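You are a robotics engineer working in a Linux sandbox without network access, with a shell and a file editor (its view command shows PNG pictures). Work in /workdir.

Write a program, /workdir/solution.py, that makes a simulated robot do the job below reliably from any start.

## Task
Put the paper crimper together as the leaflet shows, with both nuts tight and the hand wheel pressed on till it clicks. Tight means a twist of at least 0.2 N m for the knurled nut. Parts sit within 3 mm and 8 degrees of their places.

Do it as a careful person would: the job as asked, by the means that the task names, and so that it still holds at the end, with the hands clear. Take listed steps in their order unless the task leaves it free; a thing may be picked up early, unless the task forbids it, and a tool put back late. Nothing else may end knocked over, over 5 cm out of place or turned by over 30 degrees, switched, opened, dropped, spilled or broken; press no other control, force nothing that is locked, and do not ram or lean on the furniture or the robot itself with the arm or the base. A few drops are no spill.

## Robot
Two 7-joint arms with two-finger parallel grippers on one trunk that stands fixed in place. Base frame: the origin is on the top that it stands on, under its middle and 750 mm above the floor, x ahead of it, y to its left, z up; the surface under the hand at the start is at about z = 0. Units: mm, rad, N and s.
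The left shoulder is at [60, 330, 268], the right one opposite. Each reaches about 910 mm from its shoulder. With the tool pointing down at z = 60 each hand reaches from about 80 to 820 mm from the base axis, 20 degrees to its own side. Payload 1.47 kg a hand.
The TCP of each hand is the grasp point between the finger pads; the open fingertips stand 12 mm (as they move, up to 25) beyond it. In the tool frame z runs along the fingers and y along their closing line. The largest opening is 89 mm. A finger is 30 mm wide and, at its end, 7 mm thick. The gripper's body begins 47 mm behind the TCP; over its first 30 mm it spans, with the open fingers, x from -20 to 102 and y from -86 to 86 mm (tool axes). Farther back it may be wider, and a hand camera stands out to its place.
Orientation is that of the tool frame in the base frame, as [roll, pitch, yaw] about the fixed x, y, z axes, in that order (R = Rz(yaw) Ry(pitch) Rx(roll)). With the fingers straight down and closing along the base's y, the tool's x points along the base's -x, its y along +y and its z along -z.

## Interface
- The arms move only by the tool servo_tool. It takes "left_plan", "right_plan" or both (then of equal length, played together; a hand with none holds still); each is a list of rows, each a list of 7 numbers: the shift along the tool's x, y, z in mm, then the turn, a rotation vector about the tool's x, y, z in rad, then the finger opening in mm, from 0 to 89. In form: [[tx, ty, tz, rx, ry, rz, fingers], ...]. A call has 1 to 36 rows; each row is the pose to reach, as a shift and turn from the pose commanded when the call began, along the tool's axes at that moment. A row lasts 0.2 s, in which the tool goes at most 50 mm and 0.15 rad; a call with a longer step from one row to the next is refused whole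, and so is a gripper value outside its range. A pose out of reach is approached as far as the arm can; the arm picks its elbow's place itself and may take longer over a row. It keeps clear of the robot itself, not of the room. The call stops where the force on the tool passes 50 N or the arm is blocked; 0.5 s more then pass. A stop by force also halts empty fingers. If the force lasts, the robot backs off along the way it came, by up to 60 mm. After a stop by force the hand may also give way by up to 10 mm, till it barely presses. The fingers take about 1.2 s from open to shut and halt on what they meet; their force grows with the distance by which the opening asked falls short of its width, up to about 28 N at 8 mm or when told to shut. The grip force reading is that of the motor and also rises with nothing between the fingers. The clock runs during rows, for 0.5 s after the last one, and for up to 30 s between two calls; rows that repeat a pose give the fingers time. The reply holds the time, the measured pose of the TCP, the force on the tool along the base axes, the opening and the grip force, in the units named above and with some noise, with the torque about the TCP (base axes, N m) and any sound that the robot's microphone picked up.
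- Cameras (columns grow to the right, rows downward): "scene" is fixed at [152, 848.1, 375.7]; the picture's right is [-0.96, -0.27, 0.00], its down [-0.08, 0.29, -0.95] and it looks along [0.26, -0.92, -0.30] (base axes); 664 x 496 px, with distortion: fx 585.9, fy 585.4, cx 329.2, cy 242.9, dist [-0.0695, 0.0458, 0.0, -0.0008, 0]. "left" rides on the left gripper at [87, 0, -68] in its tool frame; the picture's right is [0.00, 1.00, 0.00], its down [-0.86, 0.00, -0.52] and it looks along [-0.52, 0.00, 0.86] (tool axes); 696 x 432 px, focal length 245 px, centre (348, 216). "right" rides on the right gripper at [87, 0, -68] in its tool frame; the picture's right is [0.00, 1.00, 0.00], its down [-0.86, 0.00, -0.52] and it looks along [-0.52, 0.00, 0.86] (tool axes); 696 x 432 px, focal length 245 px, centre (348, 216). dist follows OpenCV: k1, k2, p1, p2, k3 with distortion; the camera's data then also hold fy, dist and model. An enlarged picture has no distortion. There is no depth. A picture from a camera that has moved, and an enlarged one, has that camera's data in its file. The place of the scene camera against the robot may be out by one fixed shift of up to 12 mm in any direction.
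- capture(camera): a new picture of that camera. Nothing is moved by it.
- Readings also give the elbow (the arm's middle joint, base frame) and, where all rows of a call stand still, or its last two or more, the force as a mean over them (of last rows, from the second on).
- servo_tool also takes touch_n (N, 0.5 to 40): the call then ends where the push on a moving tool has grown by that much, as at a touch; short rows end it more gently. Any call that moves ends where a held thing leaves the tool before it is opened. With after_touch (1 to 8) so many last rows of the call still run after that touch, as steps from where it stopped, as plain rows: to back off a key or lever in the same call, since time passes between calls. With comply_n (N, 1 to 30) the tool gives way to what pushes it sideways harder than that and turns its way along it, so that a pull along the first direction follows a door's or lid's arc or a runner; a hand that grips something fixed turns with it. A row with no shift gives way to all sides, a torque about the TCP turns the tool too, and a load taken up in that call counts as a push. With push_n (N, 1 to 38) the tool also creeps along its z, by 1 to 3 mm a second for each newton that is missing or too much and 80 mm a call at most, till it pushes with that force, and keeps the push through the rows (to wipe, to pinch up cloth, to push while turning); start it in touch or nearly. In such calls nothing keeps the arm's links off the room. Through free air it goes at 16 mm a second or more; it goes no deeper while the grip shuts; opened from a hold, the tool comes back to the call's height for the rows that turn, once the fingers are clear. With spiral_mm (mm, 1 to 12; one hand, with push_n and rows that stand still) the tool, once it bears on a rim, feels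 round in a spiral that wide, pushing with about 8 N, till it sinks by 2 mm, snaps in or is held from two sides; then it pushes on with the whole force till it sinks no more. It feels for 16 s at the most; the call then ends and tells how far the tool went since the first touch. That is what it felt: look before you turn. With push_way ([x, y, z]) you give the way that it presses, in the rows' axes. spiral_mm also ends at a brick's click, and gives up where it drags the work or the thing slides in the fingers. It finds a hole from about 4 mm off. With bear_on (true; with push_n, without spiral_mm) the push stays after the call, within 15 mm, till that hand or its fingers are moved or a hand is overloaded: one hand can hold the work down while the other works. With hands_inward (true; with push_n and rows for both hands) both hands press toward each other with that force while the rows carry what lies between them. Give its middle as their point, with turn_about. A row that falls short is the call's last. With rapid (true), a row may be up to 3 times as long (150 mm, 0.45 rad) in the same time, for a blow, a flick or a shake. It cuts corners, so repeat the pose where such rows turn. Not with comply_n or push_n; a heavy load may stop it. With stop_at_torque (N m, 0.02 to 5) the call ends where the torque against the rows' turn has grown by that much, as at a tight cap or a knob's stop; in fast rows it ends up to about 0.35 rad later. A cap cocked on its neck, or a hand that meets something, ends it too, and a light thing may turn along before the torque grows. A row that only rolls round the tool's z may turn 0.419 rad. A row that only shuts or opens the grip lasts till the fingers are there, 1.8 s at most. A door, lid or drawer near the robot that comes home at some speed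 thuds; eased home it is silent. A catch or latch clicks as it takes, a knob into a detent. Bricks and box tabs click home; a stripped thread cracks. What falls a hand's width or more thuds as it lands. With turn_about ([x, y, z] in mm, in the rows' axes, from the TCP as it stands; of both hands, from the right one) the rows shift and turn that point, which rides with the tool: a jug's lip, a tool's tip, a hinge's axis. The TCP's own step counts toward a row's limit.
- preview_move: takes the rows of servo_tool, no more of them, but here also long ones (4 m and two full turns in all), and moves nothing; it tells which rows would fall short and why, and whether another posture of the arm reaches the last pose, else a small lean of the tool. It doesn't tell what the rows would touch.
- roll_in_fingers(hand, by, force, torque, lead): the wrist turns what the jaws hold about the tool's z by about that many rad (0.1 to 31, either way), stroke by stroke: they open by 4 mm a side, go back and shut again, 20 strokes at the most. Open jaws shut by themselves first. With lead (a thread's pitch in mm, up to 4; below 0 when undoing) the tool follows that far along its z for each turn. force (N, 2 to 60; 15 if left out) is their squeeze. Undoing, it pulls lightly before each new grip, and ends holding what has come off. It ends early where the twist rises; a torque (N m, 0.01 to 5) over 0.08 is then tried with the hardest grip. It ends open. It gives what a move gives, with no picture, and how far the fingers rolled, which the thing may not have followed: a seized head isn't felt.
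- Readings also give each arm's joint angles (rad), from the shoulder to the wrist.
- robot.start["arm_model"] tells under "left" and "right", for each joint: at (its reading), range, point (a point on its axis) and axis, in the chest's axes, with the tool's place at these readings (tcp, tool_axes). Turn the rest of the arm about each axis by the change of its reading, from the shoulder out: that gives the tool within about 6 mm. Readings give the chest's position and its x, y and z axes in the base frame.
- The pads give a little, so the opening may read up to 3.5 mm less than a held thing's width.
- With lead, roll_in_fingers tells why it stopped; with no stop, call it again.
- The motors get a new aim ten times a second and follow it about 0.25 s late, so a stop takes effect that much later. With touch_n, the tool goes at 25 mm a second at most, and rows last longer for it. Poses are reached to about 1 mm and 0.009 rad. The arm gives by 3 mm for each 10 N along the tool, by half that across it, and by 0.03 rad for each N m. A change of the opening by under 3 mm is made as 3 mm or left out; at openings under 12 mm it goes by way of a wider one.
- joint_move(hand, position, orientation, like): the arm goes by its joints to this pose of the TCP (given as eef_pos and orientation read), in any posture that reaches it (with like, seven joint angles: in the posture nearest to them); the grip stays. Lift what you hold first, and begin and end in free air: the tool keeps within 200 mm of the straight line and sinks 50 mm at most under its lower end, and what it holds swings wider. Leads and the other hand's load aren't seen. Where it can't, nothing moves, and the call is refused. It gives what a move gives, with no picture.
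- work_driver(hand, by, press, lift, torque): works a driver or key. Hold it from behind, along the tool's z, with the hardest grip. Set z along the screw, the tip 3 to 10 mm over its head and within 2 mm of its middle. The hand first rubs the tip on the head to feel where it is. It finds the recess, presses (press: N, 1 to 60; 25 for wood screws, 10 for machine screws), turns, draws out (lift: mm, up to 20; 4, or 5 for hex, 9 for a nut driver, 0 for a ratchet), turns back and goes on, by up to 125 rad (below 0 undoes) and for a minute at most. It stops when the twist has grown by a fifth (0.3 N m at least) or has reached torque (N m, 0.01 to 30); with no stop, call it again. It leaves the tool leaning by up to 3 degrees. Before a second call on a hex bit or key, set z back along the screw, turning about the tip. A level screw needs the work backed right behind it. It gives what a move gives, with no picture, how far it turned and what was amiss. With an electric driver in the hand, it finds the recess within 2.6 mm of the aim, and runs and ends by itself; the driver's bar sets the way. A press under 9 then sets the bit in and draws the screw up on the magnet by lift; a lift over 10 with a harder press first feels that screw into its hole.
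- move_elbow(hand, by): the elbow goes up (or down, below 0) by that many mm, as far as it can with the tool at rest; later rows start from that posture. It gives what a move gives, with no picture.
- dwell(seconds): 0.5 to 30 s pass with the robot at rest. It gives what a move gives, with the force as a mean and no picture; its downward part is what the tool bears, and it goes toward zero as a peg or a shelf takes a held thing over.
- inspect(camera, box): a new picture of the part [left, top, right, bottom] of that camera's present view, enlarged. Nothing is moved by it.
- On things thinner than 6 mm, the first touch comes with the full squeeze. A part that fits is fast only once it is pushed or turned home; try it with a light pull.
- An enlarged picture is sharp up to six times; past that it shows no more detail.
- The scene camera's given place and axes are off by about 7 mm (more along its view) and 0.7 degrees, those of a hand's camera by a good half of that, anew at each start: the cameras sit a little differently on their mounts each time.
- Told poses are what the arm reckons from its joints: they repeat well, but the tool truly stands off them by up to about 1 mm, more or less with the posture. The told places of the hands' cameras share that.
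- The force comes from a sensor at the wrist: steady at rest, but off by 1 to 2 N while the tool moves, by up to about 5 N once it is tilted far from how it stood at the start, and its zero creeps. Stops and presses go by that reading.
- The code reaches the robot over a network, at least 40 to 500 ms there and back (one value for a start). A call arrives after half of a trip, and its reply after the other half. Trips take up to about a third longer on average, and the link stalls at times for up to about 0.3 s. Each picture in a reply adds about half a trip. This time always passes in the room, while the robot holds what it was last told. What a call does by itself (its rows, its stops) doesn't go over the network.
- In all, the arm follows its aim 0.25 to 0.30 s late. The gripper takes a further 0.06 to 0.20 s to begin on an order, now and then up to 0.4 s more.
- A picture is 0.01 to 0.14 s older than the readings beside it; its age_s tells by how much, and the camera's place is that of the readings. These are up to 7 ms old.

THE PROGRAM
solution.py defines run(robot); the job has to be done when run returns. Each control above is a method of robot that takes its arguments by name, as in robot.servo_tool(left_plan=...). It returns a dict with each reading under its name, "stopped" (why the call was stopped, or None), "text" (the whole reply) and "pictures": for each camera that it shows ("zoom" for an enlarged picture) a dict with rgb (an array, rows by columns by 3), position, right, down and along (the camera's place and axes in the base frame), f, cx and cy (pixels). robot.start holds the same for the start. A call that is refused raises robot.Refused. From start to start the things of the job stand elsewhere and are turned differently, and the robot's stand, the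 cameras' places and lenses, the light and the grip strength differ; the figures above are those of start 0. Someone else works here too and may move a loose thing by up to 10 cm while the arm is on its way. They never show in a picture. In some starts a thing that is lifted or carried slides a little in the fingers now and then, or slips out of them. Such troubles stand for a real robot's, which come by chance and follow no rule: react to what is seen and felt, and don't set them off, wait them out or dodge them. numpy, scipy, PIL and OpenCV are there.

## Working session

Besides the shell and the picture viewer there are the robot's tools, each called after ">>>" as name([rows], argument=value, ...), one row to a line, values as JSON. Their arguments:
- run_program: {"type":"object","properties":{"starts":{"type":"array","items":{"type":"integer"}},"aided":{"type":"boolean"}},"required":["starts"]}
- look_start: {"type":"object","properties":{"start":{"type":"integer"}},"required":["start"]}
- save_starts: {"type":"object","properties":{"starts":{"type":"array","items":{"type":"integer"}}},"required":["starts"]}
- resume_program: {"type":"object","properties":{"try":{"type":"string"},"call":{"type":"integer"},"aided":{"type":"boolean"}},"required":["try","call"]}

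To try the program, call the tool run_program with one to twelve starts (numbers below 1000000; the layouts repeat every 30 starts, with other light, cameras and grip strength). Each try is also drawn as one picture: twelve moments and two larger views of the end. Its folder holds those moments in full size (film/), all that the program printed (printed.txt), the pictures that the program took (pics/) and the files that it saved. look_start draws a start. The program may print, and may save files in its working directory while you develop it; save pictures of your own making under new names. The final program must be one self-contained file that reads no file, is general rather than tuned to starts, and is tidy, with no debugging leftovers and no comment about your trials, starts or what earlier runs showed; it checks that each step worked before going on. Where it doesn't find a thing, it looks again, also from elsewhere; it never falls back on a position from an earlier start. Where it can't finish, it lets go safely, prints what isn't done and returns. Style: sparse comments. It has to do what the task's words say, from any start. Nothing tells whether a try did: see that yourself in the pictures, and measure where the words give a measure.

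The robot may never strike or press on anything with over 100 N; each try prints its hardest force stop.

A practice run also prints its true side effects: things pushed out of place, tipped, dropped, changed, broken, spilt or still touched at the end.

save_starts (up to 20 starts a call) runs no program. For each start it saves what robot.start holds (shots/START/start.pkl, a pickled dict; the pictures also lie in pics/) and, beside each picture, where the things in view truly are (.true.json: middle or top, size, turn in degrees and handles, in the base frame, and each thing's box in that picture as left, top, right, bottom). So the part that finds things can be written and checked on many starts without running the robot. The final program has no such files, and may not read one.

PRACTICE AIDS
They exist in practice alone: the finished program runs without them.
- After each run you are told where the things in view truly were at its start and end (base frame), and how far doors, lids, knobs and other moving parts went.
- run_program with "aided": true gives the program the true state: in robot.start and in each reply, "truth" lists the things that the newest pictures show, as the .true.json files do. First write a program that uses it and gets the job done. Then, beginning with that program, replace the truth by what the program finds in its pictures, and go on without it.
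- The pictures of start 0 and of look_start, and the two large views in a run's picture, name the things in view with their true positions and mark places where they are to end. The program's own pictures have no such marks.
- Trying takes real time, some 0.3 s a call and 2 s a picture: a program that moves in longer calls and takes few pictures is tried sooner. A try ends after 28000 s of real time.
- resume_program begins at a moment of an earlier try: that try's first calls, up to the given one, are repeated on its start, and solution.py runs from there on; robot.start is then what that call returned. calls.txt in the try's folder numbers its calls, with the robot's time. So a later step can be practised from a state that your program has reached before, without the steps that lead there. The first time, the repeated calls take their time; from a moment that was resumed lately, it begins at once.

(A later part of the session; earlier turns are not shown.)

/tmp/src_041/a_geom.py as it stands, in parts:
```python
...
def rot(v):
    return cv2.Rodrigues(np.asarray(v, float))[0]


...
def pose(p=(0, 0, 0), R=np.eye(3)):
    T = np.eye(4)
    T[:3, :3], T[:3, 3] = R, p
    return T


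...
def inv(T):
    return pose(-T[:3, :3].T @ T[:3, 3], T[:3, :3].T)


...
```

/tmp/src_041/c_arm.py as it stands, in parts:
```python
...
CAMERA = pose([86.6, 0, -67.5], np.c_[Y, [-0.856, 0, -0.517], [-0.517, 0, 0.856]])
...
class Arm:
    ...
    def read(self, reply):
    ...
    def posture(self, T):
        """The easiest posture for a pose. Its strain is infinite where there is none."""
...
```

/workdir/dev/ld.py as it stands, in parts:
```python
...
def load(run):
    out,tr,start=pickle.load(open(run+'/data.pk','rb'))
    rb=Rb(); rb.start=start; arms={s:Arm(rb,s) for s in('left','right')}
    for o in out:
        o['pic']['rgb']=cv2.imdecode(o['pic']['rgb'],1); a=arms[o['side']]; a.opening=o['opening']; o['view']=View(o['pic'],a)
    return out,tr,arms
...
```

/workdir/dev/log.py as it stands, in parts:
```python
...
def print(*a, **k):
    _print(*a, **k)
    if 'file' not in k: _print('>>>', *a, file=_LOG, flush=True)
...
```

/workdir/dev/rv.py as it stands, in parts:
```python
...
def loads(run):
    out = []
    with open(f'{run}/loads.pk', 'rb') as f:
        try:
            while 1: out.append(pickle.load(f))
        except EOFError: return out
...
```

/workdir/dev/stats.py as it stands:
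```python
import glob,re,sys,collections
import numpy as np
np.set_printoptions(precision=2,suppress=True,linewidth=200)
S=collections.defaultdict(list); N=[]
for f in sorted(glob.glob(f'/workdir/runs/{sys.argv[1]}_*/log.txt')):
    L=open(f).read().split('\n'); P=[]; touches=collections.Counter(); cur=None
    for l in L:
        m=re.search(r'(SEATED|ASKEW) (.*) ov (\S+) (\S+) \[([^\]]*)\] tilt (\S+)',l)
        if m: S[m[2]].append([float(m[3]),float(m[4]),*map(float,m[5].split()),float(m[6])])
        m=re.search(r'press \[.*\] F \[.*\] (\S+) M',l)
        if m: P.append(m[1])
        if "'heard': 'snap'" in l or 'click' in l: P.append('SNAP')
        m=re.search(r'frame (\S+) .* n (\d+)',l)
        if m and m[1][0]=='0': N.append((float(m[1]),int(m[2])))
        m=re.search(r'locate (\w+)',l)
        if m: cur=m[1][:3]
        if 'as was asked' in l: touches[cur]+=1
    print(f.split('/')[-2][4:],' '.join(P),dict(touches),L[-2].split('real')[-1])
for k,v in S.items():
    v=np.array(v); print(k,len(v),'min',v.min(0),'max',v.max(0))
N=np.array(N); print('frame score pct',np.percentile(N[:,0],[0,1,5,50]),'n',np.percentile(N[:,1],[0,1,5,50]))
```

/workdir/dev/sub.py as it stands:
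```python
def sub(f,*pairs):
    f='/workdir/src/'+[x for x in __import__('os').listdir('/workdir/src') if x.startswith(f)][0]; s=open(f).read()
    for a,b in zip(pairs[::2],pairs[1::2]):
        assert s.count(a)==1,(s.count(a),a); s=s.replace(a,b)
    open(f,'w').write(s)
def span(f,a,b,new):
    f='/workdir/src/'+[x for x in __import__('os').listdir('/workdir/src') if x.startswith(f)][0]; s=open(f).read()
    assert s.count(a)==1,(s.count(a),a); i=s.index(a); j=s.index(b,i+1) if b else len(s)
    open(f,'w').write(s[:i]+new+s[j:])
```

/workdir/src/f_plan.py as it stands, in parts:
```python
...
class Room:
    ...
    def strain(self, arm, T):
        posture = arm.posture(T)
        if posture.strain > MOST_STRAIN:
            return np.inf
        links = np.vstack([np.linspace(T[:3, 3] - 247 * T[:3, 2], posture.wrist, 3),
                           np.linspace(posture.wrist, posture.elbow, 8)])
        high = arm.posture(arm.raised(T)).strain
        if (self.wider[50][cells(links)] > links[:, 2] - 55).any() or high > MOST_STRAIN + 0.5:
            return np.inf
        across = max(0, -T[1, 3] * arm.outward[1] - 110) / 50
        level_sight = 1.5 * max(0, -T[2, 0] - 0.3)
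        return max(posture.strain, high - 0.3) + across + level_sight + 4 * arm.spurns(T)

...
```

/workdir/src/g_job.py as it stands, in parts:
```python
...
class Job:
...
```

```bash
cd /workdir && cat > /tmp/t2.py <<'E'
exec(open('dev/rv.py').read())
start=pickle.load(open('shots/0/start.pkl','rb'))
job=Job(types.SimpleNamespace(start=start))
def info(arm,T):
    p=arm.posture(T)
    links=np.vstack([np.linspace(T[:3,3]-247*T[:3,2],p.wrist,3),np.linspace(p.wrist,p.elbow,8)])
    d=np.linalg.norm(links[:,:2]-arm.shoulder[:2]*[1,-1],axis=1)
    return round(d.min()),d.argmin(),links[d.argmin()]
for side,p,r,dz in [(0,[242.3,-105.3,97.1],[-83,122,5],109),(0,[272.9,-105.2,97.5],[-95,112,9],46),(1,[258.4,39.7,182.3],[107,-77,62],95)]:
    T=pose(np.array(p)+Z*dz,rot(np.radians(r))); print(info(job.arms[side],T),T[:3,2])
R=[]
for run in sorted(glob.glob('runs/0[34][0156]_*')):
    if not os.path.exists(run+'/loads.pk'): continue
    best=None
    for l in loads(run):
        v=l[2]; T=v['told']@inv(CAMERA); arm=job.arms[v['side']=='right']
        if arm.posture(T).strain<9:
            i=info(arm,T)
            if best is None or i[0]<best[0]: best=(i[0],run[5:],l[0],l[1],v['side'],T[:3,3],i[2])
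    R.append(best)
for b in sorted(R,key=lambda b:b[0])[:25]: print(*b)
E
python /tmp/t2.py; grep -l "fell short" runs/0[34]*/printed.txt | while read f; do echo $f $(grep "fell short" $f | cut -c1-40); done
```

```text
(160, np.int64(0), array([ 141.7, -192.4,  414.2])) [ 0.4  0.4 -0.8]
(174, np.int64(0), array([ 188.8, -212.9,  349.3])) [ 0.3  0.4 -0.8]
(157, np.int64(0), array([191. , 243.4, 399.6])) [ 0.3 -0.8 -0.5]
152 040_start107 536 hand wheel left [178.9 -75.4 281.5] [  -0.9 -190.9  405.4]
153 030_start77 490 hand wheel left [180.6 -70.8  58. ] [   7.  -186.9  189.8]
158 030_start61 520 hand wheel left [135.4 -98.3 281. ] [ -47.8 -214.   399.6]
158 041_start115 516 hand wheel left [ 242.9 -107.1  284.2] [ 139.4 -193.6  491.1]
159 040_start97 870 hand wheel left [ 257.  -110.4  283.9] [ 165.7 -211.7  489.9]
162 036_start91 689 hand wheel left [ 132.9 -101.2   53. ] [ -51.9 -213.2  172.5]
162 040_start101 649 hand wheel left [ 233.5 -103.2  285. ] [ 121.8 -180.   491.5]
163 041_start118 128 bearing block right [257.3  38.7 277.7] [195.8 240.6 406.1]
164 036_start92 541 hand wheel left [ 242.1 -121.5  284.4] [ 204.5 -251.7  490.9]
166 036_start90 102 bearing block left [211.8 -66.1 275.1] [ 204.4 -247.7  458.8]
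170 035_start60 111 bearing block left [215.  -66.5  68.6] [ 210.2 -249.5  251.1]
171 041_start110 339 nut right [218.8  33.9 275.1] [ 44.7 159.3 397.6]
173 040_start106 517 hand wheel left [ 272.9 -109.6  285.3] [ 189.9 -215.1  492.6]
173 041_start136 584 hand wheel left [ 272.1 -105.2  285.1] [ 188.2 -213.4  490.7]
179 036_start78 632 nut right [210.8  39.3 275.5] [ 30.1 153.3 399.6]
180 035_start82 585 nut right [267.8  60.7 275.6] [ 73.4 150.1 399. ]
192 040_start109 101 bearing block right [292.7  43.1 275.7] [213.4 213.9 452.7]
206 030_start60 98 bearing block left [213.6 -60.9 281.2] [ 227.2 -209.2  481.9]
214 041_start119 243 pressure block right [301.6  55.  286. ] [117.7 123.9 435.7]
217 030_start73 564 pressure block right [170.5   7.6 152.1] [212.4 175.9 327.9]
230 041_start113 292 pressure block right [176.1  37.1 153. ] [212.1 156.9 365.9]
231 036_start83 267 pressure block right [174.4  36.2 285.2] [210.6 154.4 499. ]
232 035_start83 287 pressure block right [176.2  36.8 152.8] [213.6 156.  365.9]
233 036_start93 540 hand wheel left [ 303.1 -109.5   57.1] [ 261.6 -213.7  280.4]
237 030_start63 507 hand wheel left [ 306.7 -104.7  283.4] [ 263.  -208.2  506.6]
runs/030_start61/printed.txt bearing block: the right hand fell short bearing block: the right hand fell short
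runs/030_start71/printed.txt bearing block: the right hand fell short bearing block: the right hand fell short
runs/036_start90/printed.txt bearing block: the left hand fell short
runs/036_start92/printed.txt hand wheel: the left hand fell short
runs/040_start101/printed.txt hand wheel: the left hand fell short
runs/040_start106/printed.txt hand wheel: the left hand fell short
runs/040_start97/printed.txt hand wheel: the left hand fell short
runs/041_start115/printed.txt hand wheel: the left hand fell short
runs/041_start118/printed.txt bearing block: the right hand fell short
runs/041_start136/printed.txt hand wheel: the left hand fell short
```

```bash
cd /workdir && python - <<'E'
exec(open('dev/sub.py').read())
sub('f','''        across = max(0, -T[1, 3] * arm.outward[1] - 110) / 50
''','''        to_other_arm = np.linalg.norm(links[:, :2] - arm.shoulder[:2] * [1, -1], axis=1).min()
        across = max(0, -T[1, 3] * arm.outward[1] - 110) / 50 + max(0, 190 - to_other_arm) / 15
''')
E
dev/mk; python dev/stats.py 041 2>&1 | tail -30
```

```text
start108  {}  1123 cpu 80 grip 28.6
start110 4.2 6.2 11.1 12.1 17.2 19.7 SNAP 9.0 {'han': 2}  1762 cpu 74 grip 28.7
start111 7.7 11.8 13.1 20.8 22.1 23.5 SNAP 12.1 {'bea': 1}  2068 cpu 106 grip 28.6
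start112 7.2 10.9 14.0 18.7 SNAP 5.8 {}  1849 cpu 72 grip 28.6
start113 5.4 7.9 9.8 14.0 17.2 20.5 SNAP 14.2 {'bea': 3, 'top': 4, 'han': 4}  1813 cpu 77 grip 28.5
start114 5.2 6.4 8.9 11.5 14.6 18.9 22.8 SNAP 18.1 {'top': 1}  1812 cpu 70 grip 28.7
start115 5.4 7.3 8.6 11.7 17.9 18.9 SNAP 13.0 {'bea': 1, 'nut': 3, 'han': 5}  1863 cpu 87 grip 28.6
start116 0.1 2.8 5.5 11.0 14.2 19.7 20.2 SNAP 6.5 {'nut': 6, 'han': 2}  2150 cpu 105 grip 28.6
start117 3.3 5.0 8.4 12.7 15.8 18.5 SNAP 13.9 {'bea': 1, 'pre': 1, 'han': 4}  1653 cpu 76 grip 28.6
start118 2.9 5.2 8.9 12.0 16.3 17.9 SNAP 14.5 {'pre': 2, 'nut': 4, 'han': 1}  2016 cpu 79 grip 28.7
start119 4.0 6.8 10.9 13.5 17.6 SNAP 8.1 {}  1925 cpu 77 grip 27.6
start136 0.8 2.8 4.1 5.9 11.0 12.6 17.3 16.2 SNAP 12.6 {'bea': 1, 'top': 1, 'han': 4}  1867 cpu 107 grip 28.9
bearing block 24 min [ 0.57  0.76 -0.8  -0.4  -1.8   0.  ] max [ 0.93  0.86  0.7   0.4  -0.    0.02]
drive roller 12 min [ 0.76  0.73 -1.7  -0.7  -0.7   0.  ] max [ 0.94  0.83  1.6   0.5  -0.3   0.01]
top roller 13 min [ 0.72  0.77 -1.6  -0.8  -2.1   0.  ] max [ 0.89  0.84  2.    0.6  -1.3   0.01]
pressure block 24 min [ 0.69  0.74 -0.6  -0.4  -1.6   0.  ] max [ 0.97  0.9   0.6   0.4  -0.    0.02]
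bridge plate 11 min [ 0.97  0.72 -1.3  -0.5  -0.7   0.  ] max [0.99 0.81 0.8  0.9  0.2  0.01]
nut 22 min [ 0.61  0.5  -0.4  -0.5  -0.9   0.  ] max [0.72 0.71 0.9  0.4  0.3  0.01]
hand wheel 11 min [ 0.61  0.51 -1.1  -0.2  -1.9   0.  ] max [0.89 0.72 0.8  1.4  5.   0.02]
frame score pct [0.39 0.46 0.52 0.66] n [ 74.   98.3 175.  363. ]
```

>>> run_program(starts=[138,141,145,148,166,127,131,122,120,121,137,140])

```text
start 138: the program ran to its end; ended at 1673 s after 1083 calls; force stops 0; side effects: none; picture: runs/043_start138/film.png
truly, at the start (base frame, mm): crimper frame middle [242.0, -22.0, 70.0], turned -92.0 degrees; bearing block middle [264.0, -116.0, 10.0], turned 164.0 degrees; pressure block middle [250.0, -205.0, 22.0], turned -94.0 degrees; bearing block middle [391.0, -420.0, 13.0], turned 60.0 degrees; pressure block middle [185.0, -157.0, 22.0], turned -160.0 degrees; drive roller middle [210.0, 304.0, 23.0], turned -177.0 degrees; top roller middle [300.0, 320.0, 23.0], turned -177.0 degrees; bridge plate middle [183.0, -347.0, 23.0], turned 100.0 degrees; knurled nut middle [295.0, -126.0, 12.0], turned -132.0 degrees; knurled nut middle [286.0, -327.0, 19.0], turned -42.0 degrees; hand wheel middle [223.0, 182.0, 22.0], turned -2.0 degrees; glue nozzle middle [480.0, -345.0, 169.0], turned to 120.0 degrees (shut 0.0, open 120.0); glue bottle collar middle [480.0, -345.0, 150.0], turned -128.0 degrees; wide three-petal cone middle [432.0, 96.0, 18.0], its own corners [[397.0, 130.0, 16.0], [405.0, 57.0, 9.0], [423.0, 57.0, 30.0], [458.0, 102.0, 3.0]], 49% lying open; narrow three-petal cone middle [429.0, 14.0, 27.0], its own corners [[403.0, 43.0, 2.0], [417.0, -24.0, 2.0], [454.0, -14.0, 2.0], [460.0, 41.0, 1.0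]], 67% lying open; glue bottle middle [480.0, -345.0, 78.0], turned -128.0 degrees
truly, at the end (base frame, mm): crimper frame middle [242.0, -22.0, 70.0], turned -92.0 degrees; bearing block middle [244.0, 28.0, 27.0], turned 88.0 degrees; pressure block middle [244.0, 28.0, 97.0], turned -92.0 degrees; drive roller middle [242.0, -13.0, 48.0], turned 178.0 degrees; top roller middle [242.0, -24.0, 76.0], turned 178.0 degrees; bridge plate middle [242.0, -22.0, 125.0], turned 88.0 degrees; knurled nut middle [227.0, 29.0, 130.0], turned -34.0 degrees; knurled nut middle [257.0, -73.0, 130.0], turned -71.0 degrees; hand wheel middle [245.0, 55.0, 48.0], turned -2.0 degrees; rose bouquet middle [427.0, -811.0, 145.0], turned -90.0 degrees; bird house ornament middle [509.0, -607.0, 138.0], turned -144.0 degrees; sixty second key middle [207.0, -589.0, 99.0], slid to -0.0 (shut 0.0, open 2.0); thirty second key middle [207.0, -559.0, 99.0], slid to -0.0 (shut 0.0, open 2.0); small banana bunch middle [637.0, -790.0, 231.0], turned 6.0 degrees; faceted vase middle [428.0, -812.0, 86.0], turned -90.0 degrees; oval sign middle [500.0, -595.0, 91.0], turned -144.0 degrees
truly, parts that move: glue nozzle turns from 0 (shut) to 120 (open) degrees: 120 at the start, 120 to 120 on the way, 120 at the end; sixty second key slides from 0 (shut) to 2 (open) mm: -0 at the start, -0 to -0 on the way, -0 at the end; thirty second key slides from 0 (shut) to 2 (open) mm: -0 at the start, -0 to -0 on the way, -0 at the end
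nut: it did not come tight
nut: it did not come tight
nut: it did not come tight
nut: it did not come tight
The crimper is together.

start 141: the program ran to its end; ended at 1037 s after 580 calls; force stops 0; side effects: none; picture: runs/043_start141/film.png
truly, at the start (base frame, mm): crimper frame middle [206.0, -8.0, 70.0], turned 66.0 degrees; bearing block middle [324.0, -320.0, 22.0], turned 14.0 degrees; pressure block middle [328.0, -403.0, 22.0], turned 92.0 degrees; bearing block middle [231.0, -332.0, 22.0], turned 82.0 degrees; pressure block middle [364.0, -201.0, 22.0], turned 131.0 degrees; drive roller middle [219.0, 296.0, 23.0], turned -179.0 degrees; top roller middle [309.0, 308.0, 23.0], turned -179.0 degrees; bridge plate middle [240.0, -215.0, 23.0], turned -88.0 degrees; knurled nut middle [183.0, -353.0, 19.0], turned 153.0 degrees; knurled nut middle [306.0, -264.0, 19.0], turned 85.0 degrees; hand wheel middle [293.0, 143.0, 22.0], turned 4.0 degrees; glue nozzle middle [480.0, -345.0, 169.0], turned to 120.0 degrees (shut 0.0, open 120.0); glue bottle collar middle [480.0, -345.0, 150.0], turned -128.0 degrees; glue bottle middle [480.0, -345.0, 78.0], turned -128.0 degrees; bird house ornament middle [509.0, -607.0, 138.0], turned -144.0 degrees; oval sign middle [500.0, -595.0, 91.0], turned -144.0 degrees
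truly, at the end (base frame, mm): crimper frame middle [206.0, -8.0, 70.0], turned 66.0 degrees; bearing block middle [226.0, 37.0, 27.0], turned 67.0 degrees; pressure block middle [226.0, 37.0, 97.0], turned 66.0 degrees; bearing block middle [186.0, -54.0, 27.0], turned 66.0 degrees; drive roller middle [210.0, 0.0, 48.0], turned 156.0 degrees; top roller middle [205.0, -9.0, 76.0], turned 156.0 degrees; bridge plate middle [207.0, -8.0, 125.0], turned -114.0 degrees; knurled nut middle [202.0, -61.0, 130.0], turned 136.0 degrees; knurled nut middle [211.0, 45.0, 130.0], turned 71.0 degrees; hand wheel middle [238.0, 62.0, 48.0], turned 153.0 degrees; rose bouquet middle [427.0, -811.0, 145.0], turned -90.0 degrees; bird house ornament middle [509.0, -607.0, 138.0], turned -144.0 degrees; sixty second key middle [207.0, -589.0, 99.0], slid to -0.0 (shut 0.0, open 2.0); thirty second key middle [207.0, -559.0, 99.0], slid to -0.0 (shut 0.0, open 2.0); small banana bunch middle [637.0, -790.0, 231.0], turned 6.0 degrees; faceted vase middle [428.0, -812.0, 86.0], turned -90.0 degrees
truly, parts that move: glue nozzle turns from 0 (shut) to 120 (open) degrees: 120 at the start, 120 to 120 on the way, 120 at the end; sixty second key slides from 0 (shut) to 2 (open) mm: -0 at the start, -0 to -0 on the way, -0 at the end; thirty second key slides from 0 (shut) to 2 (open) mm: -0 at the start, -0 to -0 on the way, -0 at the end
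The crimper is together.

start 145: the program ran to its end; ended at 958 s after 536 calls; force stops 0; side effects: none; picture: runs/043_start145/film.png
truly, at the start (base frame, mm): crimper frame middle [295.0, 1.0, 70.0], turned -115.0 degrees; bearing block middle [244.0, -155.0, 22.0], turned 144.0 degrees; pressure block middle [183.0, -408.0, 22.0], turned 101.0 degrees; bearing block middle [330.0, -237.0, 22.0], turned -47.0 degrees; pressure block middle [322.0, -402.0, 22.0], turned -83.0 degrees; drive roller middle [214.0, 307.0, 23.0], turned -179.0 degrees; top roller middle [304.0, 319.0, 23.0], turned -179.0 degrees; bridge plate middle [200.0, -246.0, 23.0], turned -5.0 degrees; knurled nut middle [330.0, -312.0, 19.0], turned 126.0 degrees; knurled nut middle [212.0, -323.0, 19.0], turned -63.0 degrees; hand wheel middle [228.0, 188.0, 22.0], turned -83.0 degrees; glue nozzle middle [480.0, -345.0, 169.0], turned to 120.0 degrees (shut 0.0, open 120.0); glue bottle collar middle [480.0, -345.0, 150.0], turned -128.0 degrees; wide three-petal cone middle [432.0, 96.0, 18.0], its own corners [[397.0, 130.0, 16.0], [405.0, 57.0, 9.0], [423.0, 57.0, 30.0], [458.0, 102.0, 3.0]], 49% lying open; narrow three-petal cone middle [429.0, 14.0, 27.0], its own corners [[403.0, 43.0, 2.0], [417.0, -24.0, 2.0], [454.0, -14.0, 2.0], [460.0, 41.0, 1.0]], 67% lying open; glue bottle middle [480.0, -345.0, 78.0], turned -128.0 degrees
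truly, at the end (base frame, mm): crimper frame middle [294.0, 1.0, 70.0], turned -115.0 degrees; bearing block middle [273.0, -44.0, 27.0], turned 65.0 degrees; pressure block middle [273.0, -43.0, 97.0], turned 65.0 degrees; bearing block middle [316.0, 47.0, 27.0], turned -115.0 degrees; pressure block middle [316.0, 47.0, 97.0], turned -115.0 degrees; drive roller middle [290.0, -7.0, 48.0], turned -25.0 degrees; top roller middle [295.0, 3.0, 76.0], turned 155.0 degrees; bridge plate middle [294.0, 1.0, 125.0], turned 64.0 degrees; knurled nut middle [300.0, 54.0, 130.0], turned 117.0 degrees; knurled nut middle [289.0, -51.0, 130.0], turned -87.0 degrees; hand wheel middle [261.0, -68.0, 48.0], turned -25.0 degrees; rose bouquet middle [427.0, -811.0, 145.0], turned -90.0 degrees; bird house ornament middle [509.0, -607.0, 138.0], turned -144.0 degrees; sixty second key middle [207.0, -589.0, 99.0], slid to -0.0 (shut 0.0, open 2.0); thirty second key middle [207.0, -559.0, 99.0], slid to -0.0 (shut 0.0, open 2.0); small banana bunch middle [637.0, -790.0, 231.0], turned 6.0 degrees
truly, parts that move: glue nozzle turns from 0 (shut) to 120 (open) degrees: 120 at the start, 120 to 120 on the way, 120 at the end; sixty second key slides from 0 (shut) to 2 (open) mm: -0 at the start, -0 to -0 on the way, -0 at the end; thirty second key slides from 0 (shut) to 2 (open) mm: -0 at the start, -0 to -0 on the way, -0 at the end
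The crimper is together.

start 148: the program ran to its end; ended at 2631 s after 1444 calls; force stops 0; side effects: none; picture: runs/043_start148/film.png
truly, at the start (base frame, mm): crimper frame middle [217.0, 4.0, 70.0], turned -162.0 degrees; bearing block middle [261.0, -234.0, 22.0], turned 140.0 degrees; pressure block middle [296.0, -383.0, 22.0], turned 135.0 degrees; bearing block middle [385.0, -403.0, 13.0], turned 113.0 degrees; pressure block middle [184.0, -236.0, 22.0], turned -71.0 degrees; drive roller middle [212.0, 301.0, 23.0], turned 174.0 degrees; top roller middle [303.0, 303.0, 23.0], turned 174.0 degrees; bridge plate middle [181.0, -142.0, 23.0], turned 174.0 degrees; knurled nut middle [372.0, -127.0, 10.0], turned 144.0 degrees; knurled nut middle [351.0, -353.0, 19.0], turned 2.0 degrees; hand wheel middle [310.0, 182.0, 22.0], turned -156.0 degrees; glue nozzle middle [480.0, -345.0, 169.0], turned to 120.0 degrees (shut 0.0, open 120.0); glue bottle collar middle [480.0, -345.0, 150.0], turned -128.0 degrees; glue bottle middle [480.0, -345.0, 78.0], turned -128.0 degrees; wide three-petal cone middle [432.0, 96.0, 18.0], its own corners [[397.0, 130.0, 16.0], [405.0, 57.0, 9.0], [423.0, 57.0, 30.0], [458.0, 102.0, 3.0]], 49% lying open; narrow three-petal cone middle [429.0, 14.0, 27.0], its own corners [[403.0, 43.0, 2.0], [417.0, -24.0, 2.0], [454.0, -14.0, 2.0], [460.0, 41.0, 1.0]], 67% lying open
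truly, at the end (base frame, mm): crimper frame middle [217.0, 4.0, 70.0], turned -162.0 degrees; bearing block middle [169.0, -12.0, 27.0], turned -162.0 degrees; pressure block middle [264.0, 19.0, 97.0], turned -162.0 degrees; bearing block middle [265.0, 19.0, 27.0], turned 19.0 degrees; drive roller middle [226.0, 7.0, 48.0], turned 108.0 degrees; top roller middle [215.0, 3.0, 76.0], turned 108.0 degrees; bridge plate middle [217.0, 4.0, 125.0], turned -162.0 degrees; knurled nut middle [259.0, 36.0, 130.0], turned 164.0 degrees; knurled nut middle [175.0, -28.0, 130.0], turned 158.0 degrees; hand wheel middle [290.0, 28.0, 48.0], turned -76.0 degrees; rose bouquet middle [427.0, -811.0, 145.0], turned -90.0 degrees; bird house ornament middle [509.0, -607.0, 138.0], turned -144.0 degrees; sixty second key middle [207.0, -589.0, 99.0], slid to -0.0 (shut 0.0, open 2.0); thirty second key middle [207.0, -559.0, 99.0], slid to -0.0 (shut 0.0, open 2.0); small banana bunch middle [637.0, -790.0, 231.0], turned 6.0 degrees; faceted vase middle [428.0, -812.0, 86.0], turned -90.0 degrees
truly, parts that move: glue nozzle turns from 0 (shut) to 120 (open) degrees: 120 at the start, 120 to 120 on the way, 120 at the end; sixty second key slides from 0 (shut) to 2 (open) mm: -0 at the start, -0 to -0 on the way, -0 at the end; thirty second key slides from 0 (shut) to 2 (open) mm: -0 at the start, -0 to -0 on the way, -0 at the end
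nut: it slipped out of the fingers
nut: it slipped out of the fingers
nut: it is not on its stud
nut: it slipped out of the fingers
nut: it does not go in
nut: it did not come tight
nut: it did not come tight
nut: it did not come tight
The crimper is together.

start 166: the program ran to its end; ended at 1292 s after 618 calls; force stops 0; side effects: none; picture: runs/043_start166/film.png
truly, at the start (base frame, mm): crimper frame middle [305.0, 9.0, 70.0], turned -103.0 degrees; bearing block middle [278.0, -315.0, 22.0], turned -145.0 degrees; pressure block middle [238.0, -271.0, 22.0], turned -113.0 degrees; bearing block middle [301.0, -246.0, 22.0], turned -77.0 degrees; pressure block middle [361.0, -396.0, 22.0], turned 146.0 degrees; drive roller middle [212.0, 316.0, 23.0], turned 175.0 degrees; top roller middle [303.0, 319.0, 23.0], turned 175.0 degrees; bridge plate middle [202.0, -165.0, 23.0], turned 82.0 degrees; knurled nut middle [207.0, -417.0, 19.0], turned 151.0 degrees; knurled nut middle [310.0, -136.0, 19.0], turned -78.0 degrees; hand wheel middle [365.0, 196.0, 14.0], turned 45.0 degrees; glue nozzle middle [480.0, -345.0, 169.0], turned to 120.0 degrees (shut 0.0, open 120.0); glue bottle collar middle [480.0, -345.0, 150.0], turned -128.0 degrees; narrow three-petal cone middle [429.0, 14.0, 27.0], its own corners [[403.0, 43.0, 2.0], [417.0, -24.0, 2.0], [454.0, -14.0, 2.0], [460.0, 41.0, 1.0]], 67% lying open; wide three-petal cone middle [432.0, 96.0, 18.0], its own corners [[397.0, 130.0, 16.0], [405.0, 57.0, 9.0], [423.0, 57.0, 30.0], [458.0, 102.0, 3.0]], 49% lying open; wide two-petal cone middle [496.0, -36.0, 11.0], its own corners [[466.0, -28.0, 23.0], [486.0, -63.0, 1.0], [497.0, -70.0, 15.0], [514.0, -21.0, 4.0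]], 47% lying open
truly, at the end (base frame, mm): crimper frame middle [305.0, 9.0, 70.0], turned -103.0 degrees; bearing block middle [294.0, -39.0, 27.0], turned -104.0 degrees; pressure block middle [293.0, -40.0, 97.0], turned -103.0 degrees; bearing block middle [317.0, 58.0, 27.0], turned -104.0 degrees; pressure block middle [317.0, 58.0, 97.0], turned 76.0 degrees; drive roller middle [303.0, 0.0, 48.0], turned -14.0 degrees; top roller middle [306.0, 10.0, 76.0], turned 166.0 degrees; bridge plate middle [305.0, 9.0, 125.0], turned 77.0 degrees; knurled nut middle [300.0, 62.0, 130.0], turned 83.0 degrees; knurled nut middle [310.0, -43.0, 130.0], turned -106.0 degrees; hand wheel middle [287.0, -66.0, 48.0], turned -14.0 degrees; rose bouquet middle [427.0, -811.0, 145.0], turned -90.0 degrees; bird house ornament middle [509.0, -607.0, 138.0], turned -144.0 degrees; sixty second key middle [207.0, -589.0, 99.0], slid to -0.0 (shut 0.0, open 2.0); thirty second key middle [207.0, -559.0, 99.0], slid to -0.0 (shut 0.0, open 2.0); small banana bunch middle [637.0, -790.0, 231.0], turned 6.0 degrees
truly, parts that move: glue nozzle turns from 0 (shut) to 120 (open) degrees: 120 at the start, 120 to 120 on the way, 120 at the end; thirty second key slides from 0 (shut) to 2 (open) mm: -0 at the start, -0 to -0 on the way, -0 at the end; sixty second key slides from 0 (shut) to 2 (open) mm: -0 at the start, -0 to -0 on the way, -0 at the end
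hand wheel: the left hand fell short
The crimper is together.

start 127: the program ran to its end; ended at 1059 s after 598 calls; force stops 0; side effects: none; picture: runs/043_start127/film.png
truly, at the start (base frame, mm): crimper frame middle [295.0, 4.0, 70.0], turned -107.0 degrees; bearing block middle [195.0, -324.0, 22.0], turned 63.0 degrees; pressure block middle [295.0, -233.0, 22.0], turned 90.0 degrees; bearing block middle [249.0, -320.0, 22.0], turned -81.0 degrees; pressure block middle [321.0, -114.0, 10.0], turned -144.0 degrees; drive roller middle [211.0, 300.0, 23.0], turned -180.0 degrees; top roller middle [301.0, 311.0, 23.0], turned -180.0 degrees; bridge plate middle [188.0, -124.0, 20.0], turned 180.0 degrees; knurled nut middle [304.0, -392.0, 19.0], turned 113.0 degrees; knurled nut middle [387.0, -398.0, 13.0], turned -90.0 degrees; hand wheel middle [183.0, 179.0, 22.0], turned -97.0 degrees; glue nozzle middle [480.0, -345.0, 169.0], turned to 120.0 degrees (shut 0.0, open 120.0); glue bottle collar middle [480.0, -345.0, 150.0], turned -128.0 degrees; glue bottle middle [480.0, -345.0, 78.0], turned -128.0 degrees; wide three-petal cone middle [432.0, 96.0, 18.0], its own corners [[397.0, 130.0, 16.0], [405.0, 57.0, 9.0], [423.0, 57.0, 30.0], [458.0, 102.0, 3.0]], 49% lying open; parts board middle [262.0, -285.0, 5.0], turned -90.0 degrees
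truly, at the end (base frame, mm): crimper frame middle [295.0, 4.0, 70.0], turned -107.0 degrees; bearing block middle [280.0, -45.0, 27.0], turned 73.0 degrees; pressure block middle [310.0, 51.0, 97.0], turned 73.0 degrees; bearing block middle [310.0, 51.0, 27.0], turned -106.0 degrees; pressure block middle [280.0, -44.0, 97.0], turned 73.0 degrees; drive roller middle [298.0, 13.0, 48.0], turned 163.0 degrees; top roller middle [295.0, 2.0, 76.0], turned 163.0 degrees; bridge plate middle [295.0, 4.0, 125.0], turned -107.0 degrees; knurled nut middle [293.0, 57.0, 130.0], turned 92.0 degrees; knurled nut middle [297.0, -49.0, 130.0], turned -40.0 degrees; hand wheel middle [318.0, 77.0, 48.0], turned 163.0 degrees; rose bouquet middle [427.0, -811.0, 145.0], turned -90.0 degrees; bird house ornament middle [509.0, -607.0, 138.0], turned -144.0 degrees; sixty second key middle [207.0, -589.0, 99.0], slid to -0.0 (shut 0.0, open 2.0); thirty second key middle [207.0, -559.0, 99.0], slid to -0.0 (shut 0.0, open 2.0); small banana bunch middle [637.0, -790.0, 231.0], turned 6.0 degrees
truly, parts that move: glue nozzle turns from 0 (shut) to 120 (open) degrees: 120 at the start, 120 to 120 on the way, 120 at the end; sixty second key slides from 0 (shut) to 2 (open) mm: -0 at the start, -0 to -0 on the way, -0 at the end; thirty second key slides from 0 (shut) to 2 (open) mm: -0 at the start, -0 to -0 on the way, -0 at the end
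The crimper is together.

start 131: the program ran to its end; ended at 1217 s after 632 calls; force stops 0; side effects: none; picture: runs/043_start131/film.png
truly, at the start (base frame, mm): crimper frame middle [299.0, -5.0, 70.0], turned -121.0 degrees; bearing block middle [200.0, -331.0, 22.0], turned -152.0 degrees; pressure block middle [377.0, -268.0, 18.0], turned -122.0 degrees; bearing block middle [388.0, -382.0, 10.0], turned -139.0 degrees; pressure block middle [362.0, -330.0, 22.0], turned 66.0 degrees; drive roller middle [199.0, 304.0, 23.0], turned -177.0 degrees; top roller middle [288.0, 320.0, 23.0], turned -177.0 degrees; bridge plate middle [209.0, -209.0, 23.0], turned 150.0 degrees; knurled nut middle [244.0, -341.0, 19.0], turned -97.0 degrees; knurled nut middle [308.0, -298.0, 19.0], turned -167.0 degrees; hand wheel middle [226.0, 135.0, 22.0], turned 104.0 degrees; glue nozzle middle [480.0, -345.0, 169.0], turned to 120.0 degrees (shut 0.0, open 120.0); glue bottle collar middle [480.0, -345.0, 150.0], turned -128.0 degrees; wide three-petal cone middle [432.0, 96.0, 18.0], its own corners [[397.0, 130.0, 16.0], [405.0, 57.0, 9.0], [423.0, 57.0, 30.0], [458.0, 102.0, 3.0]], 49% lying open; narrow three-petal cone middle [429.0, 14.0, 27.0], its own corners [[403.0, 43.0, 2.0], [417.0, -24.0, 2.0], [454.0, -14.0, 2.0], [460.0, 41.0, 1.0]], 67% lying open; flattened three-petal cone middle [509.0, 186.0, 12.0], its own corners [[501.0, 207.0, 1.0], [474.0, 158.0, 0.0], [560.0, 142.0, 5.0], [505.0, 208.0, 3.0]], 62% lying open
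truly, at the end (base frame, mm): crimper frame middle [299.0, -4.0, 70.0], turned -122.0 degrees; bearing block middle [325.0, 39.0, 27.0], turned -122.0 degrees; pressure block middle [325.0, 38.0, 97.0], turned -122.0 degrees; bearing block middle [273.0, -46.0, 27.0], turned -122.0 degrees; pressure block middle [272.0, -46.0, 97.0], turned 58.0 degrees; drive roller middle [294.0, -12.0, 48.0], turned -32.0 degrees; top roller middle [299.0, -3.0, 76.0], turned 148.0 degrees; bridge plate middle [299.0, -4.0, 125.0], turned -122.0 degrees; knurled nut middle [311.0, 48.0, 130.0], turned -114.0 degrees; knurled nut middle [287.0, -55.0, 130.0], turned 172.0 degrees; hand wheel middle [258.0, -69.0, 48.0], turned 148.0 degrees; rose bouquet middle [427.0, -811.0, 145.0], turned -90.0 degrees; bird house ornament middle [509.0, -607.0, 138.0], turned -144.0 degrees; sixty second key middle [207.0, -589.0, 99.0], slid to -0.0 (shut 0.0, open 2.0); thirty second key middle [207.0, -559.0, 99.0], slid to -0.0 (shut 0.0, open 2.0); small banana bunch middle [637.0, -790.0, 231.0], turned 6.0 degrees
truly, parts that move: glue nozzle turns from 0 (shut) to 120 (open) degrees: 120 at the start, 120 to 120 on the way, 120 at the end; thirty second key slides from 0 (shut) to 2 (open) mm: -0 at the start, -0 to -0 on the way, -0 at the end; sixty second key slides from 0 (shut) to 2 (open) mm: -0 at the start, -0 to -0 on the way, -0 at the end
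The crimper is together.

start 122: the program ran to its end; ended at 1011 s after 578 calls; force stops 0; side effects: none; picture: runs/043_start122/film.png
truly, at the start (base frame, mm): crimper frame middle [225.0, -3.0, 70.0], turned 98.0 degrees; bearing block middle [335.0, -212.0, 22.0], turned 141.0 degrees; pressure block middle [292.0, -144.0, 22.0], turned -64.0 degrees; bearing block middle [358.0, -419.0, 22.0], turned 160.0 degrees; pressure block middle [285.0, -375.0, 22.0], turned -149.0 degrees; drive roller middle [184.0, 304.0, 23.0], turned 179.0 degrees; top roller middle [274.0, 313.0, 23.0], turned 179.0 degrees; bridge plate middle [189.0, -227.0, 23.0], turned 160.0 degrees; knurled nut middle [186.0, -371.0, 19.0], turned -8.0 degrees; knurled nut middle [189.0, -420.0, 19.0], turned 166.0 degrees; hand wheel middle [293.0, 190.0, 22.0], turned -19.0 degrees; glue nozzle middle [480.0, -345.0, 169.0], turned to 120.0 degrees (shut 0.0, open 120.0); glue bottle collar middle [480.0, -345.0, 150.0], turned -128.0 degrees; glue bottle middle [480.0, -345.0, 78.0], turned -128.0 degrees; wide three-petal cone middle [432.0, 96.0, 18.0], its own corners [[397.0, 130.0, 16.0], [405.0, 57.0, 9.0], [423.0, 57.0, 30.0], [458.0, 102.0, 3.0]], 49% lying open; narrow three-petal cone middle [429.0, 14.0, 27.0], its own corners [[403.0, 43.0, 2.0], [417.0, -24.0, 2.0], [454.0, -14.0, 2.0], [460.0, 41.0, 1.0]], 67% lying open
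truly, at the end (base frame, mm): crimper frame middle [225.0, -2.0, 70.0], turned 99.0 degrees; bearing block middle [217.0, 48.0, 27.0], turned 99.0 degrees; pressure block middle [218.0, 47.0, 97.0], turned -82.0 degrees; bearing block middle [232.0, -51.0, 27.0], turned 99.0 degrees; pressure block middle [232.0, -52.0, 97.0], turned -81.0 degrees; drive roller middle [226.0, -11.0, 48.0], turned -171.0 degrees; top roller middle [225.0, -1.0, 76.0], turned -172.0 degrees; bridge plate middle [225.0, -2.0, 125.0], turned 98.0 degrees; knurled nut middle [249.0, -49.0, 130.0], turned -29.0 degrees; knurled nut middle [200.0, 45.0, 130.0], turned 152.0 degrees; hand wheel middle [236.0, -78.0, 48.0], turned 9.0 degrees; rose bouquet middle [427.0, -811.0, 145.0], turned -90.0 degrees; bird house ornament middle [509.0, -607.0, 138.0], turned -144.0 degrees; sixty second key middle [207.0, -589.0, 99.0], slid to -0.0 (shut 0.0, open 2.0); thirty second key middle [207.0, -559.0, 99.0], slid to -0.0 (shut 0.0, open 2.0); small banana bunch middle [637.0, -790.0, 231.0], turned 6.0 degrees
truly, parts that move: glue nozzle turns from 0 (shut) to 120 (open) degrees: 120 at the start, 120 to 120 on the way, 120 at the end; sixty second key slides from 0 (shut) to 2 (open) mm: -0 at the start, -0 to -0 on the way, -0 at the end; thirty second key slides from 0 (shut) to 2 (open) mm: -0 at the start, -0 to -0 on the way, -0 at the end
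The crimper is together.

start 120: the program ran to its end; ended at 1080 s after 618 calls; force stops 0; side effects: none; picture: runs/043_start120/film.png
truly, at the start (base frame, mm): crimper frame middle [259.0, -33.0, 70.0], turned -172.0 degrees; bearing block middle [284.0, -110.0, 13.0], turned -12.0 degrees; pressure block middle [285.0, -253.0, 22.0], turned -172.0 degrees; bearing block middle [303.0, -317.0, 22.0], turned -120.0 degrees; pressure block middle [214.0, -420.0, 22.0], turned -132.0 degrees; drive roller middle [193.0, 291.0, 23.0], turned 178.0 degrees; top roller middle [283.0, 299.0, 23.0], turned 178.0 degrees; bridge plate middle [188.0, -277.0, 23.0], turned -97.0 degrees; knurled nut middle [417.0, -299.0, 10.0], turned -124.0 degrees; knurled nut middle [326.0, -225.0, 19.0], turned -115.0 degrees; hand wheel middle [315.0, 158.0, 22.0], turned 60.0 degrees; glue nozzle middle [480.0, -345.0, 169.0], turned to 120.0 degrees (shut 0.0, open 120.0); glue bottle collar middle [480.0, -345.0, 150.0], turned -128.0 degrees; wide two-petal cone middle [496.0, -36.0, 11.0], its own corners [[466.0, -28.0, 23.0], [486.0, -63.0, 1.0], [497.0, -70.0, 15.0], [514.0, -21.0, 4.0]], 47% lying open; leaflet middle [668.0, 180.0, 133.0], turned -90.0 degrees; narrow three-petal cone middle [429.0, 14.0, 27.0], its own corners [[403.0, 43.0, 2.0], [417.0, -24.0, 2.0], [454.0, -14.0, 2.0], [460.0, 41.0, 1.0]], 67% lying open
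truly, at the end (base frame, mm): crimper frame middle [259.0, -33.0, 70.0], turned -172.0 degrees; bearing block middle [209.0, -41.0, 27.0], turned -172.0 degrees; pressure block middle [210.0, -41.0, 97.0], turned -172.0 degrees; bearing block middle [308.0, -26.0, 27.0], turned -172.0 degrees; pressure block middle [309.0, -26.0, 97.0], turned -172.0 degrees; drive roller middle [268.0, -32.0, 48.0], turned 99.0 degrees; top roller middle [259.0, -33.0, 76.0], turned 98.0 degrees; bridge plate middle [258.0, -33.0, 125.0], turned -172.0 degrees; knurled nut middle [212.0, -58.0, 130.0], turned 122.0 degrees; knurled nut middle [306.0, -9.0, 130.0], turned -135.0 degrees; hand wheel middle [335.0, -22.0, 48.0], turned 98.0 degrees; rose bouquet middle [427.0, -811.0, 145.0], turned -90.0 degrees; bird house ornament middle [509.0, -607.0, 138.0], turned -144.0 degrees; sixty second key middle [207.0, -589.0, 99.0], slid to -0.0 (shut 0.0, open 2.0); thirty second key middle [207.0, -559.0, 99.0], slid to -0.0 (shut 0.0, open 2.0); small banana bunch middle [637.0, -790.0, 231.0], turned 6.0 degrees
truly, parts that move: glue nozzle turns from 0 (shut) to 120 (open) degrees: 120 at the start, 120 to 120 on the way, 120 at the end; sixty second key slides from 0 (shut) to 2 (open) mm: -0 at the start, -0 to -0 on the way, -0 at the end; thirty second key slides from 0 (shut) to 2 (open) mm: -0 at the start, -0 to -0 on the way, -0 at the end
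nut: the fingers did not close on it
The crimper is together.

start 121: the program ran to its end; ended at 1033 s after 579 calls; force stops 0; side effects: none; picture: runs/043_start121/film.png
truly, at the start (base frame, mm): crimper frame middle [228.0, -21.0, 70.0], turned 40.0 degrees; bearing block middle [273.0, -346.0, 22.0], turned 7.0 degrees; pressure block middle [347.0, -305.0, 22.0], turned 86.0 degrees; bearing block middle [388.0, -380.0, 10.0], turned -19.0 degrees; pressure block middle [343.0, -170.0, 22.0], turned -140.0 degrees; drive roller middle [201.0, 311.0, 23.0], turned 175.0 degrees; top roller middle [291.0, 315.0, 23.0], turned 175.0 degrees; bridge plate middle [192.0, -234.0, 23.0], turned 40.0 degrees; knurled nut middle [218.0, -399.0, 19.0], turned -154.0 degrees; knurled nut middle [354.0, -426.0, 19.0], turned -178.0 degrees; hand wheel middle [298.0, 147.0, 22.0], turned 47.0 degrees; glue nozzle middle [480.0, -345.0, 169.0], turned to 120.0 degrees (shut 0.0, open 120.0); glue bottle collar middle [480.0, -345.0, 150.0], turned -128.0 degrees; glue bottle middle [480.0, -345.0, 78.0], turned -128.0 degrees; orange middle [646.0, -526.0, 106.0], turned -41.0 degrees; paper bud middle [520.0, -169.0, 4.0], its own corners [[504.0, -158.0, 5.0], [502.0, -172.0, 5.0], [535.0, -175.0, 2.0], [536.0, -171.0, 2.0]], 100% lying open
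truly, at the end (base frame, mm): crimper frame middle [228.0, -20.0, 70.0], turned 41.0 degrees; bearing block middle [266.0, 12.0, 27.0], turned 41.0 degrees; bearing block middle [190.0, -54.0, 27.0], turned -139.0 degrees; pressure block middle [266.0, 12.0, 97.0], turned -140.0 degrees; drive roller middle [235.0, -14.0, 48.0], turned 131.0 degrees; top roller middle [227.0, -21.0, 76.0], turned 131.0 degrees; bridge plate middle [228.0, -21.0, 125.0], turned 41.0 degrees; knurled nut middle [255.0, 25.0, 130.0], turned -169.0 degrees; knurled nut middle [201.0, -66.0, 130.0], turned 161.0 degrees; hand wheel middle [286.0, 30.0, 48.0], turned 130.0 degrees; rose bouquet middle [427.0, -811.0, 145.0], turned -90.0 degrees; bird house ornament middle [509.0, -607.0, 138.0], turned -144.0 degrees; sixty second key middle [207.0, -589.0, 99.0], slid to -0.0 (shut 0.0, open 2.0); thirty second key middle [207.0, -559.0, 99.0], slid to -0.0 (shut 0.0, open 2.0); small banana bunch middle [637.0, -790.0, 231.0], turned 6.0 degrees; faceted vase middle [428.0, -812.0, 86.0], turned -90.0 degrees
truly, parts that move: glue nozzle turns from 0 (shut) to 120 (open) degrees: 120 at the start, 120 to 120 on the way, 120 at the end; sixty second key slides from 0 (shut) to 2 (open) mm: -0 at the start, -0 to -0 on the way, -0 at the end; thirty second key slides from 0 (shut) to 2 (open) mm: -0 at the start, -0 to -0 on the way, -0 at the end
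The crimper is together.

start 137: the program ran to its end; ended at 2080 s after 1065 calls; force stops 0; side effects: none; picture: runs/043_start137/film.png
truly, at the start (base frame, mm): crimper frame middle [295.0, -21.0, 70.0], turned -156.0 degrees; bearing block middle [350.0, -341.0, 22.0], turned -96.0 degrees; pressure block middle [379.0, -400.0, 18.0], turned -118.0 degrees; bearing block middle [315.0, -287.0, 22.0], turned -52.0 degrees; pressure block middle [207.0, -396.0, 22.0], turned 49.0 degrees; drive roller middle [210.0, 308.0, 23.0], turned 172.0 degrees; top roller middle [301.0, 307.0, 23.0], turned 172.0 degrees; bridge plate middle [192.0, -217.0, 23.0], turned 19.0 degrees; knurled nut middle [287.0, -350.0, 19.0], turned 35.0 degrees; knurled nut middle [299.0, -172.0, 19.0], turned 10.0 degrees; hand wheel middle [384.0, 362.0, 14.0], turned 92.0 degrees; glue nozzle middle [480.0, -345.0, 169.0], turned to 120.0 degrees (shut 0.0, open 120.0); wide three-petal cone middle [432.0, 96.0, 18.0], its own corners [[397.0, 130.0, 16.0], [405.0, 57.0, 9.0], [423.0, 57.0, 30.0], [458.0, 102.0, 3.0]], 49% lying open; glue bottle collar middle [480.0, -345.0, 150.0], turned -128.0 degrees; narrow three-petal cone middle [429.0, 14.0, 27.0], its own corners [[403.0, 43.0, 2.0], [417.0, -24.0, 2.0], [454.0, -14.0, 2.0], [460.0, 41.0, 1.0]], 67% lying open; flattened three-petal cone middle [509.0, 186.0, 12.0], its own corners [[501.0, 207.0, 1.0], [474.0, 158.0, 0.0], [560.0, 142.0, 5.0], [505.0, 208.0, 3.0]], 62% lying open
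truly, at the end (base frame, mm): crimper frame middle [295.0, -21.0, 70.0], turned -156.0 degrees; bearing block middle [341.0, -1.0, 27.0], turned -156.0 degrees; pressure block middle [249.0, -41.0, 97.0], turned -156.0 degrees; bearing block middle [249.0, -41.0, 27.0], turned 23.0 degrees; pressure block middle [341.0, -1.0, 97.0], turned 24.0 degrees; drive roller middle [287.0, -25.0, 48.0], turned -66.0 degrees; top roller middle [297.0, -21.0, 76.0], turned 114.0 degrees; bridge plate middle [295.0, -21.0, 125.0], turned 24.0 degrees; knurled nut middle [256.0, -57.0, 130.0], turned 11.0 degrees; knurled nut middle [334.0, 15.0, 130.0], turned -10.0 degrees; hand wheel middle [225.0, -52.0, 48.0], turned 114.0 degrees; rose bouquet middle [427.0, -811.0, 145.0], turned -90.0 degrees; bird house ornament middle [509.0, -607.0, 138.0], turned -144.0 degrees; sixty second key middle [207.0, -589.0, 99.0], slid to -0.0 (shut 0.0, open 2.0); thirty second key middle [207.0, -559.0, 99.0], slid to -0.0 (shut 0.0, open 2.0); faceted vase middle [428.0, -812.0, 86.0], turned -90.0 degrees
truly, parts that move: glue nozzle turns from 0 (shut) to 120 (open) degrees: 120 at the start, 120 to 120 on the way, 120 at the end; sixty second key slides from 0 (shut) to 2 (open) mm: -0 at the start, -0 to -0 on the way, -0 at the end; thirty second key slides from 0 (shut) to 2 (open) mm: -0 at the start, -0 to -0 on the way, -0 at the end
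hand wheel: the left hand fell short
hand wheel: the left hand fell short
hand wheel: the left hand fell short
hand wheel: the left hand fell short
hand wheel: the left hand fell short
hand wheel: the left arm finds no way there
hand wheel: the left hand fell short
The crimper is together.

start 140: the program ran to its end; ended at 1257 s after 727 calls; force stops 0; side effects: none; picture: runs/043_start140/film.png
truly, at the start (base frame, mm): crimper frame middle [219.0, -27.0, 70.0], turned 55.0 degrees; bearing block middle [230.0, -323.0, 22.0], turned 111.0 degrees; pressure block middle [361.0, -279.0, 22.0], turned -18.0 degrees; bearing block middle [281.0, -310.0, 22.0], turned -153.0 degrees; pressure block middle [242.0, -431.0, 22.0], turned 119.0 degrees; drive roller middle [204.0, 314.0, 23.0], turned 177.0 degrees; top roller middle [294.0, 321.0, 23.0], turned 178.0 degrees; bridge plate middle [240.0, -215.0, 23.0], turned -88.0 degrees; knurled nut middle [181.0, -292.0, 19.0], turned -116.0 degrees; knurled nut middle [383.0, -153.0, 13.0], turned -75.0 degrees; hand wheel middle [273.0, 121.0, 14.0], turned -48.0 degrees; glue nozzle middle [480.0, -345.0, 169.0], turned to 120.0 degrees (shut 0.0, open 120.0); glue bottle collar middle [480.0, -345.0, 150.0], turned -128.0 degrees; glue bottle middle [480.0, -345.0, 78.0], turned -128.0 degrees; narrow three-petal cone middle [429.0, 14.0, 27.0], its own corners [[403.0, 43.0, 2.0], [417.0, -24.0, 2.0], [454.0, -14.0, 2.0], [460.0, 41.0, 1.0]], 67% lying open; parts board middle [262.0, -285.0, 5.0], turned -90.0 degrees
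truly, at the end (base frame, mm): crimper frame middle [219.0, -27.0, 70.0], turned 55.0 degrees; bearing block middle [248.0, 14.0, 27.0], turned 55.0 degrees; pressure block middle [248.0, 14.0, 97.0], turned 55.0 degrees; bearing block middle [190.0, -68.0, 27.0], turned -125.0 degrees; drive roller middle [225.0, -20.0, 48.0], turned 145.0 degrees; top roller middle [219.0, -29.0, 76.0], turned 145.0 degrees; bridge plate middle [218.0, -27.0, 125.0], turned -125.0 degrees; knurled nut middle [204.0, -78.0, 130.0], turned -133.0 degrees; knurled nut middle [234.0, 24.0, 130.0], turned 4.0 degrees; hand wheel middle [264.0, 36.0, 48.0], turned -36.0 degrees; rose bouquet middle [427.0, -811.0, 145.0], turned -90.0 degrees; bird house ornament middle [509.0, -607.0, 138.0], turned -144.0 degrees; sixty second key middle [207.0, -589.0, 99.0], slid to -0.0 (shut 0.0, open 2.0); thirty second key middle [207.0, -559.0, 99.0], slid to -0.0 (shut 0.0, open 2.0); faceted vase middle [428.0, -812.0, 86.0], turned -90.0 degrees; oval sign middle [500.0, -595.0, 91.0], turned -144.0 degrees
truly, parts that move: glue nozzle turns from 0 (shut) to 120 (open) degrees: 120 at the start, 120 to 120 on the way, 120 at the end; sixty second key slides from 0 (shut) to 2 (open) mm: -0 at the start, -0 to -0 on the way, -0 at the end; thirty second key slides from 0 (shut) to 2 (open) mm: -0 at the start, -0 to -0 on the way, -0 at the end
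hand wheel: it slipped out of the fingers
hand wheel: it is not seen on its seat
The crimper is together.
```

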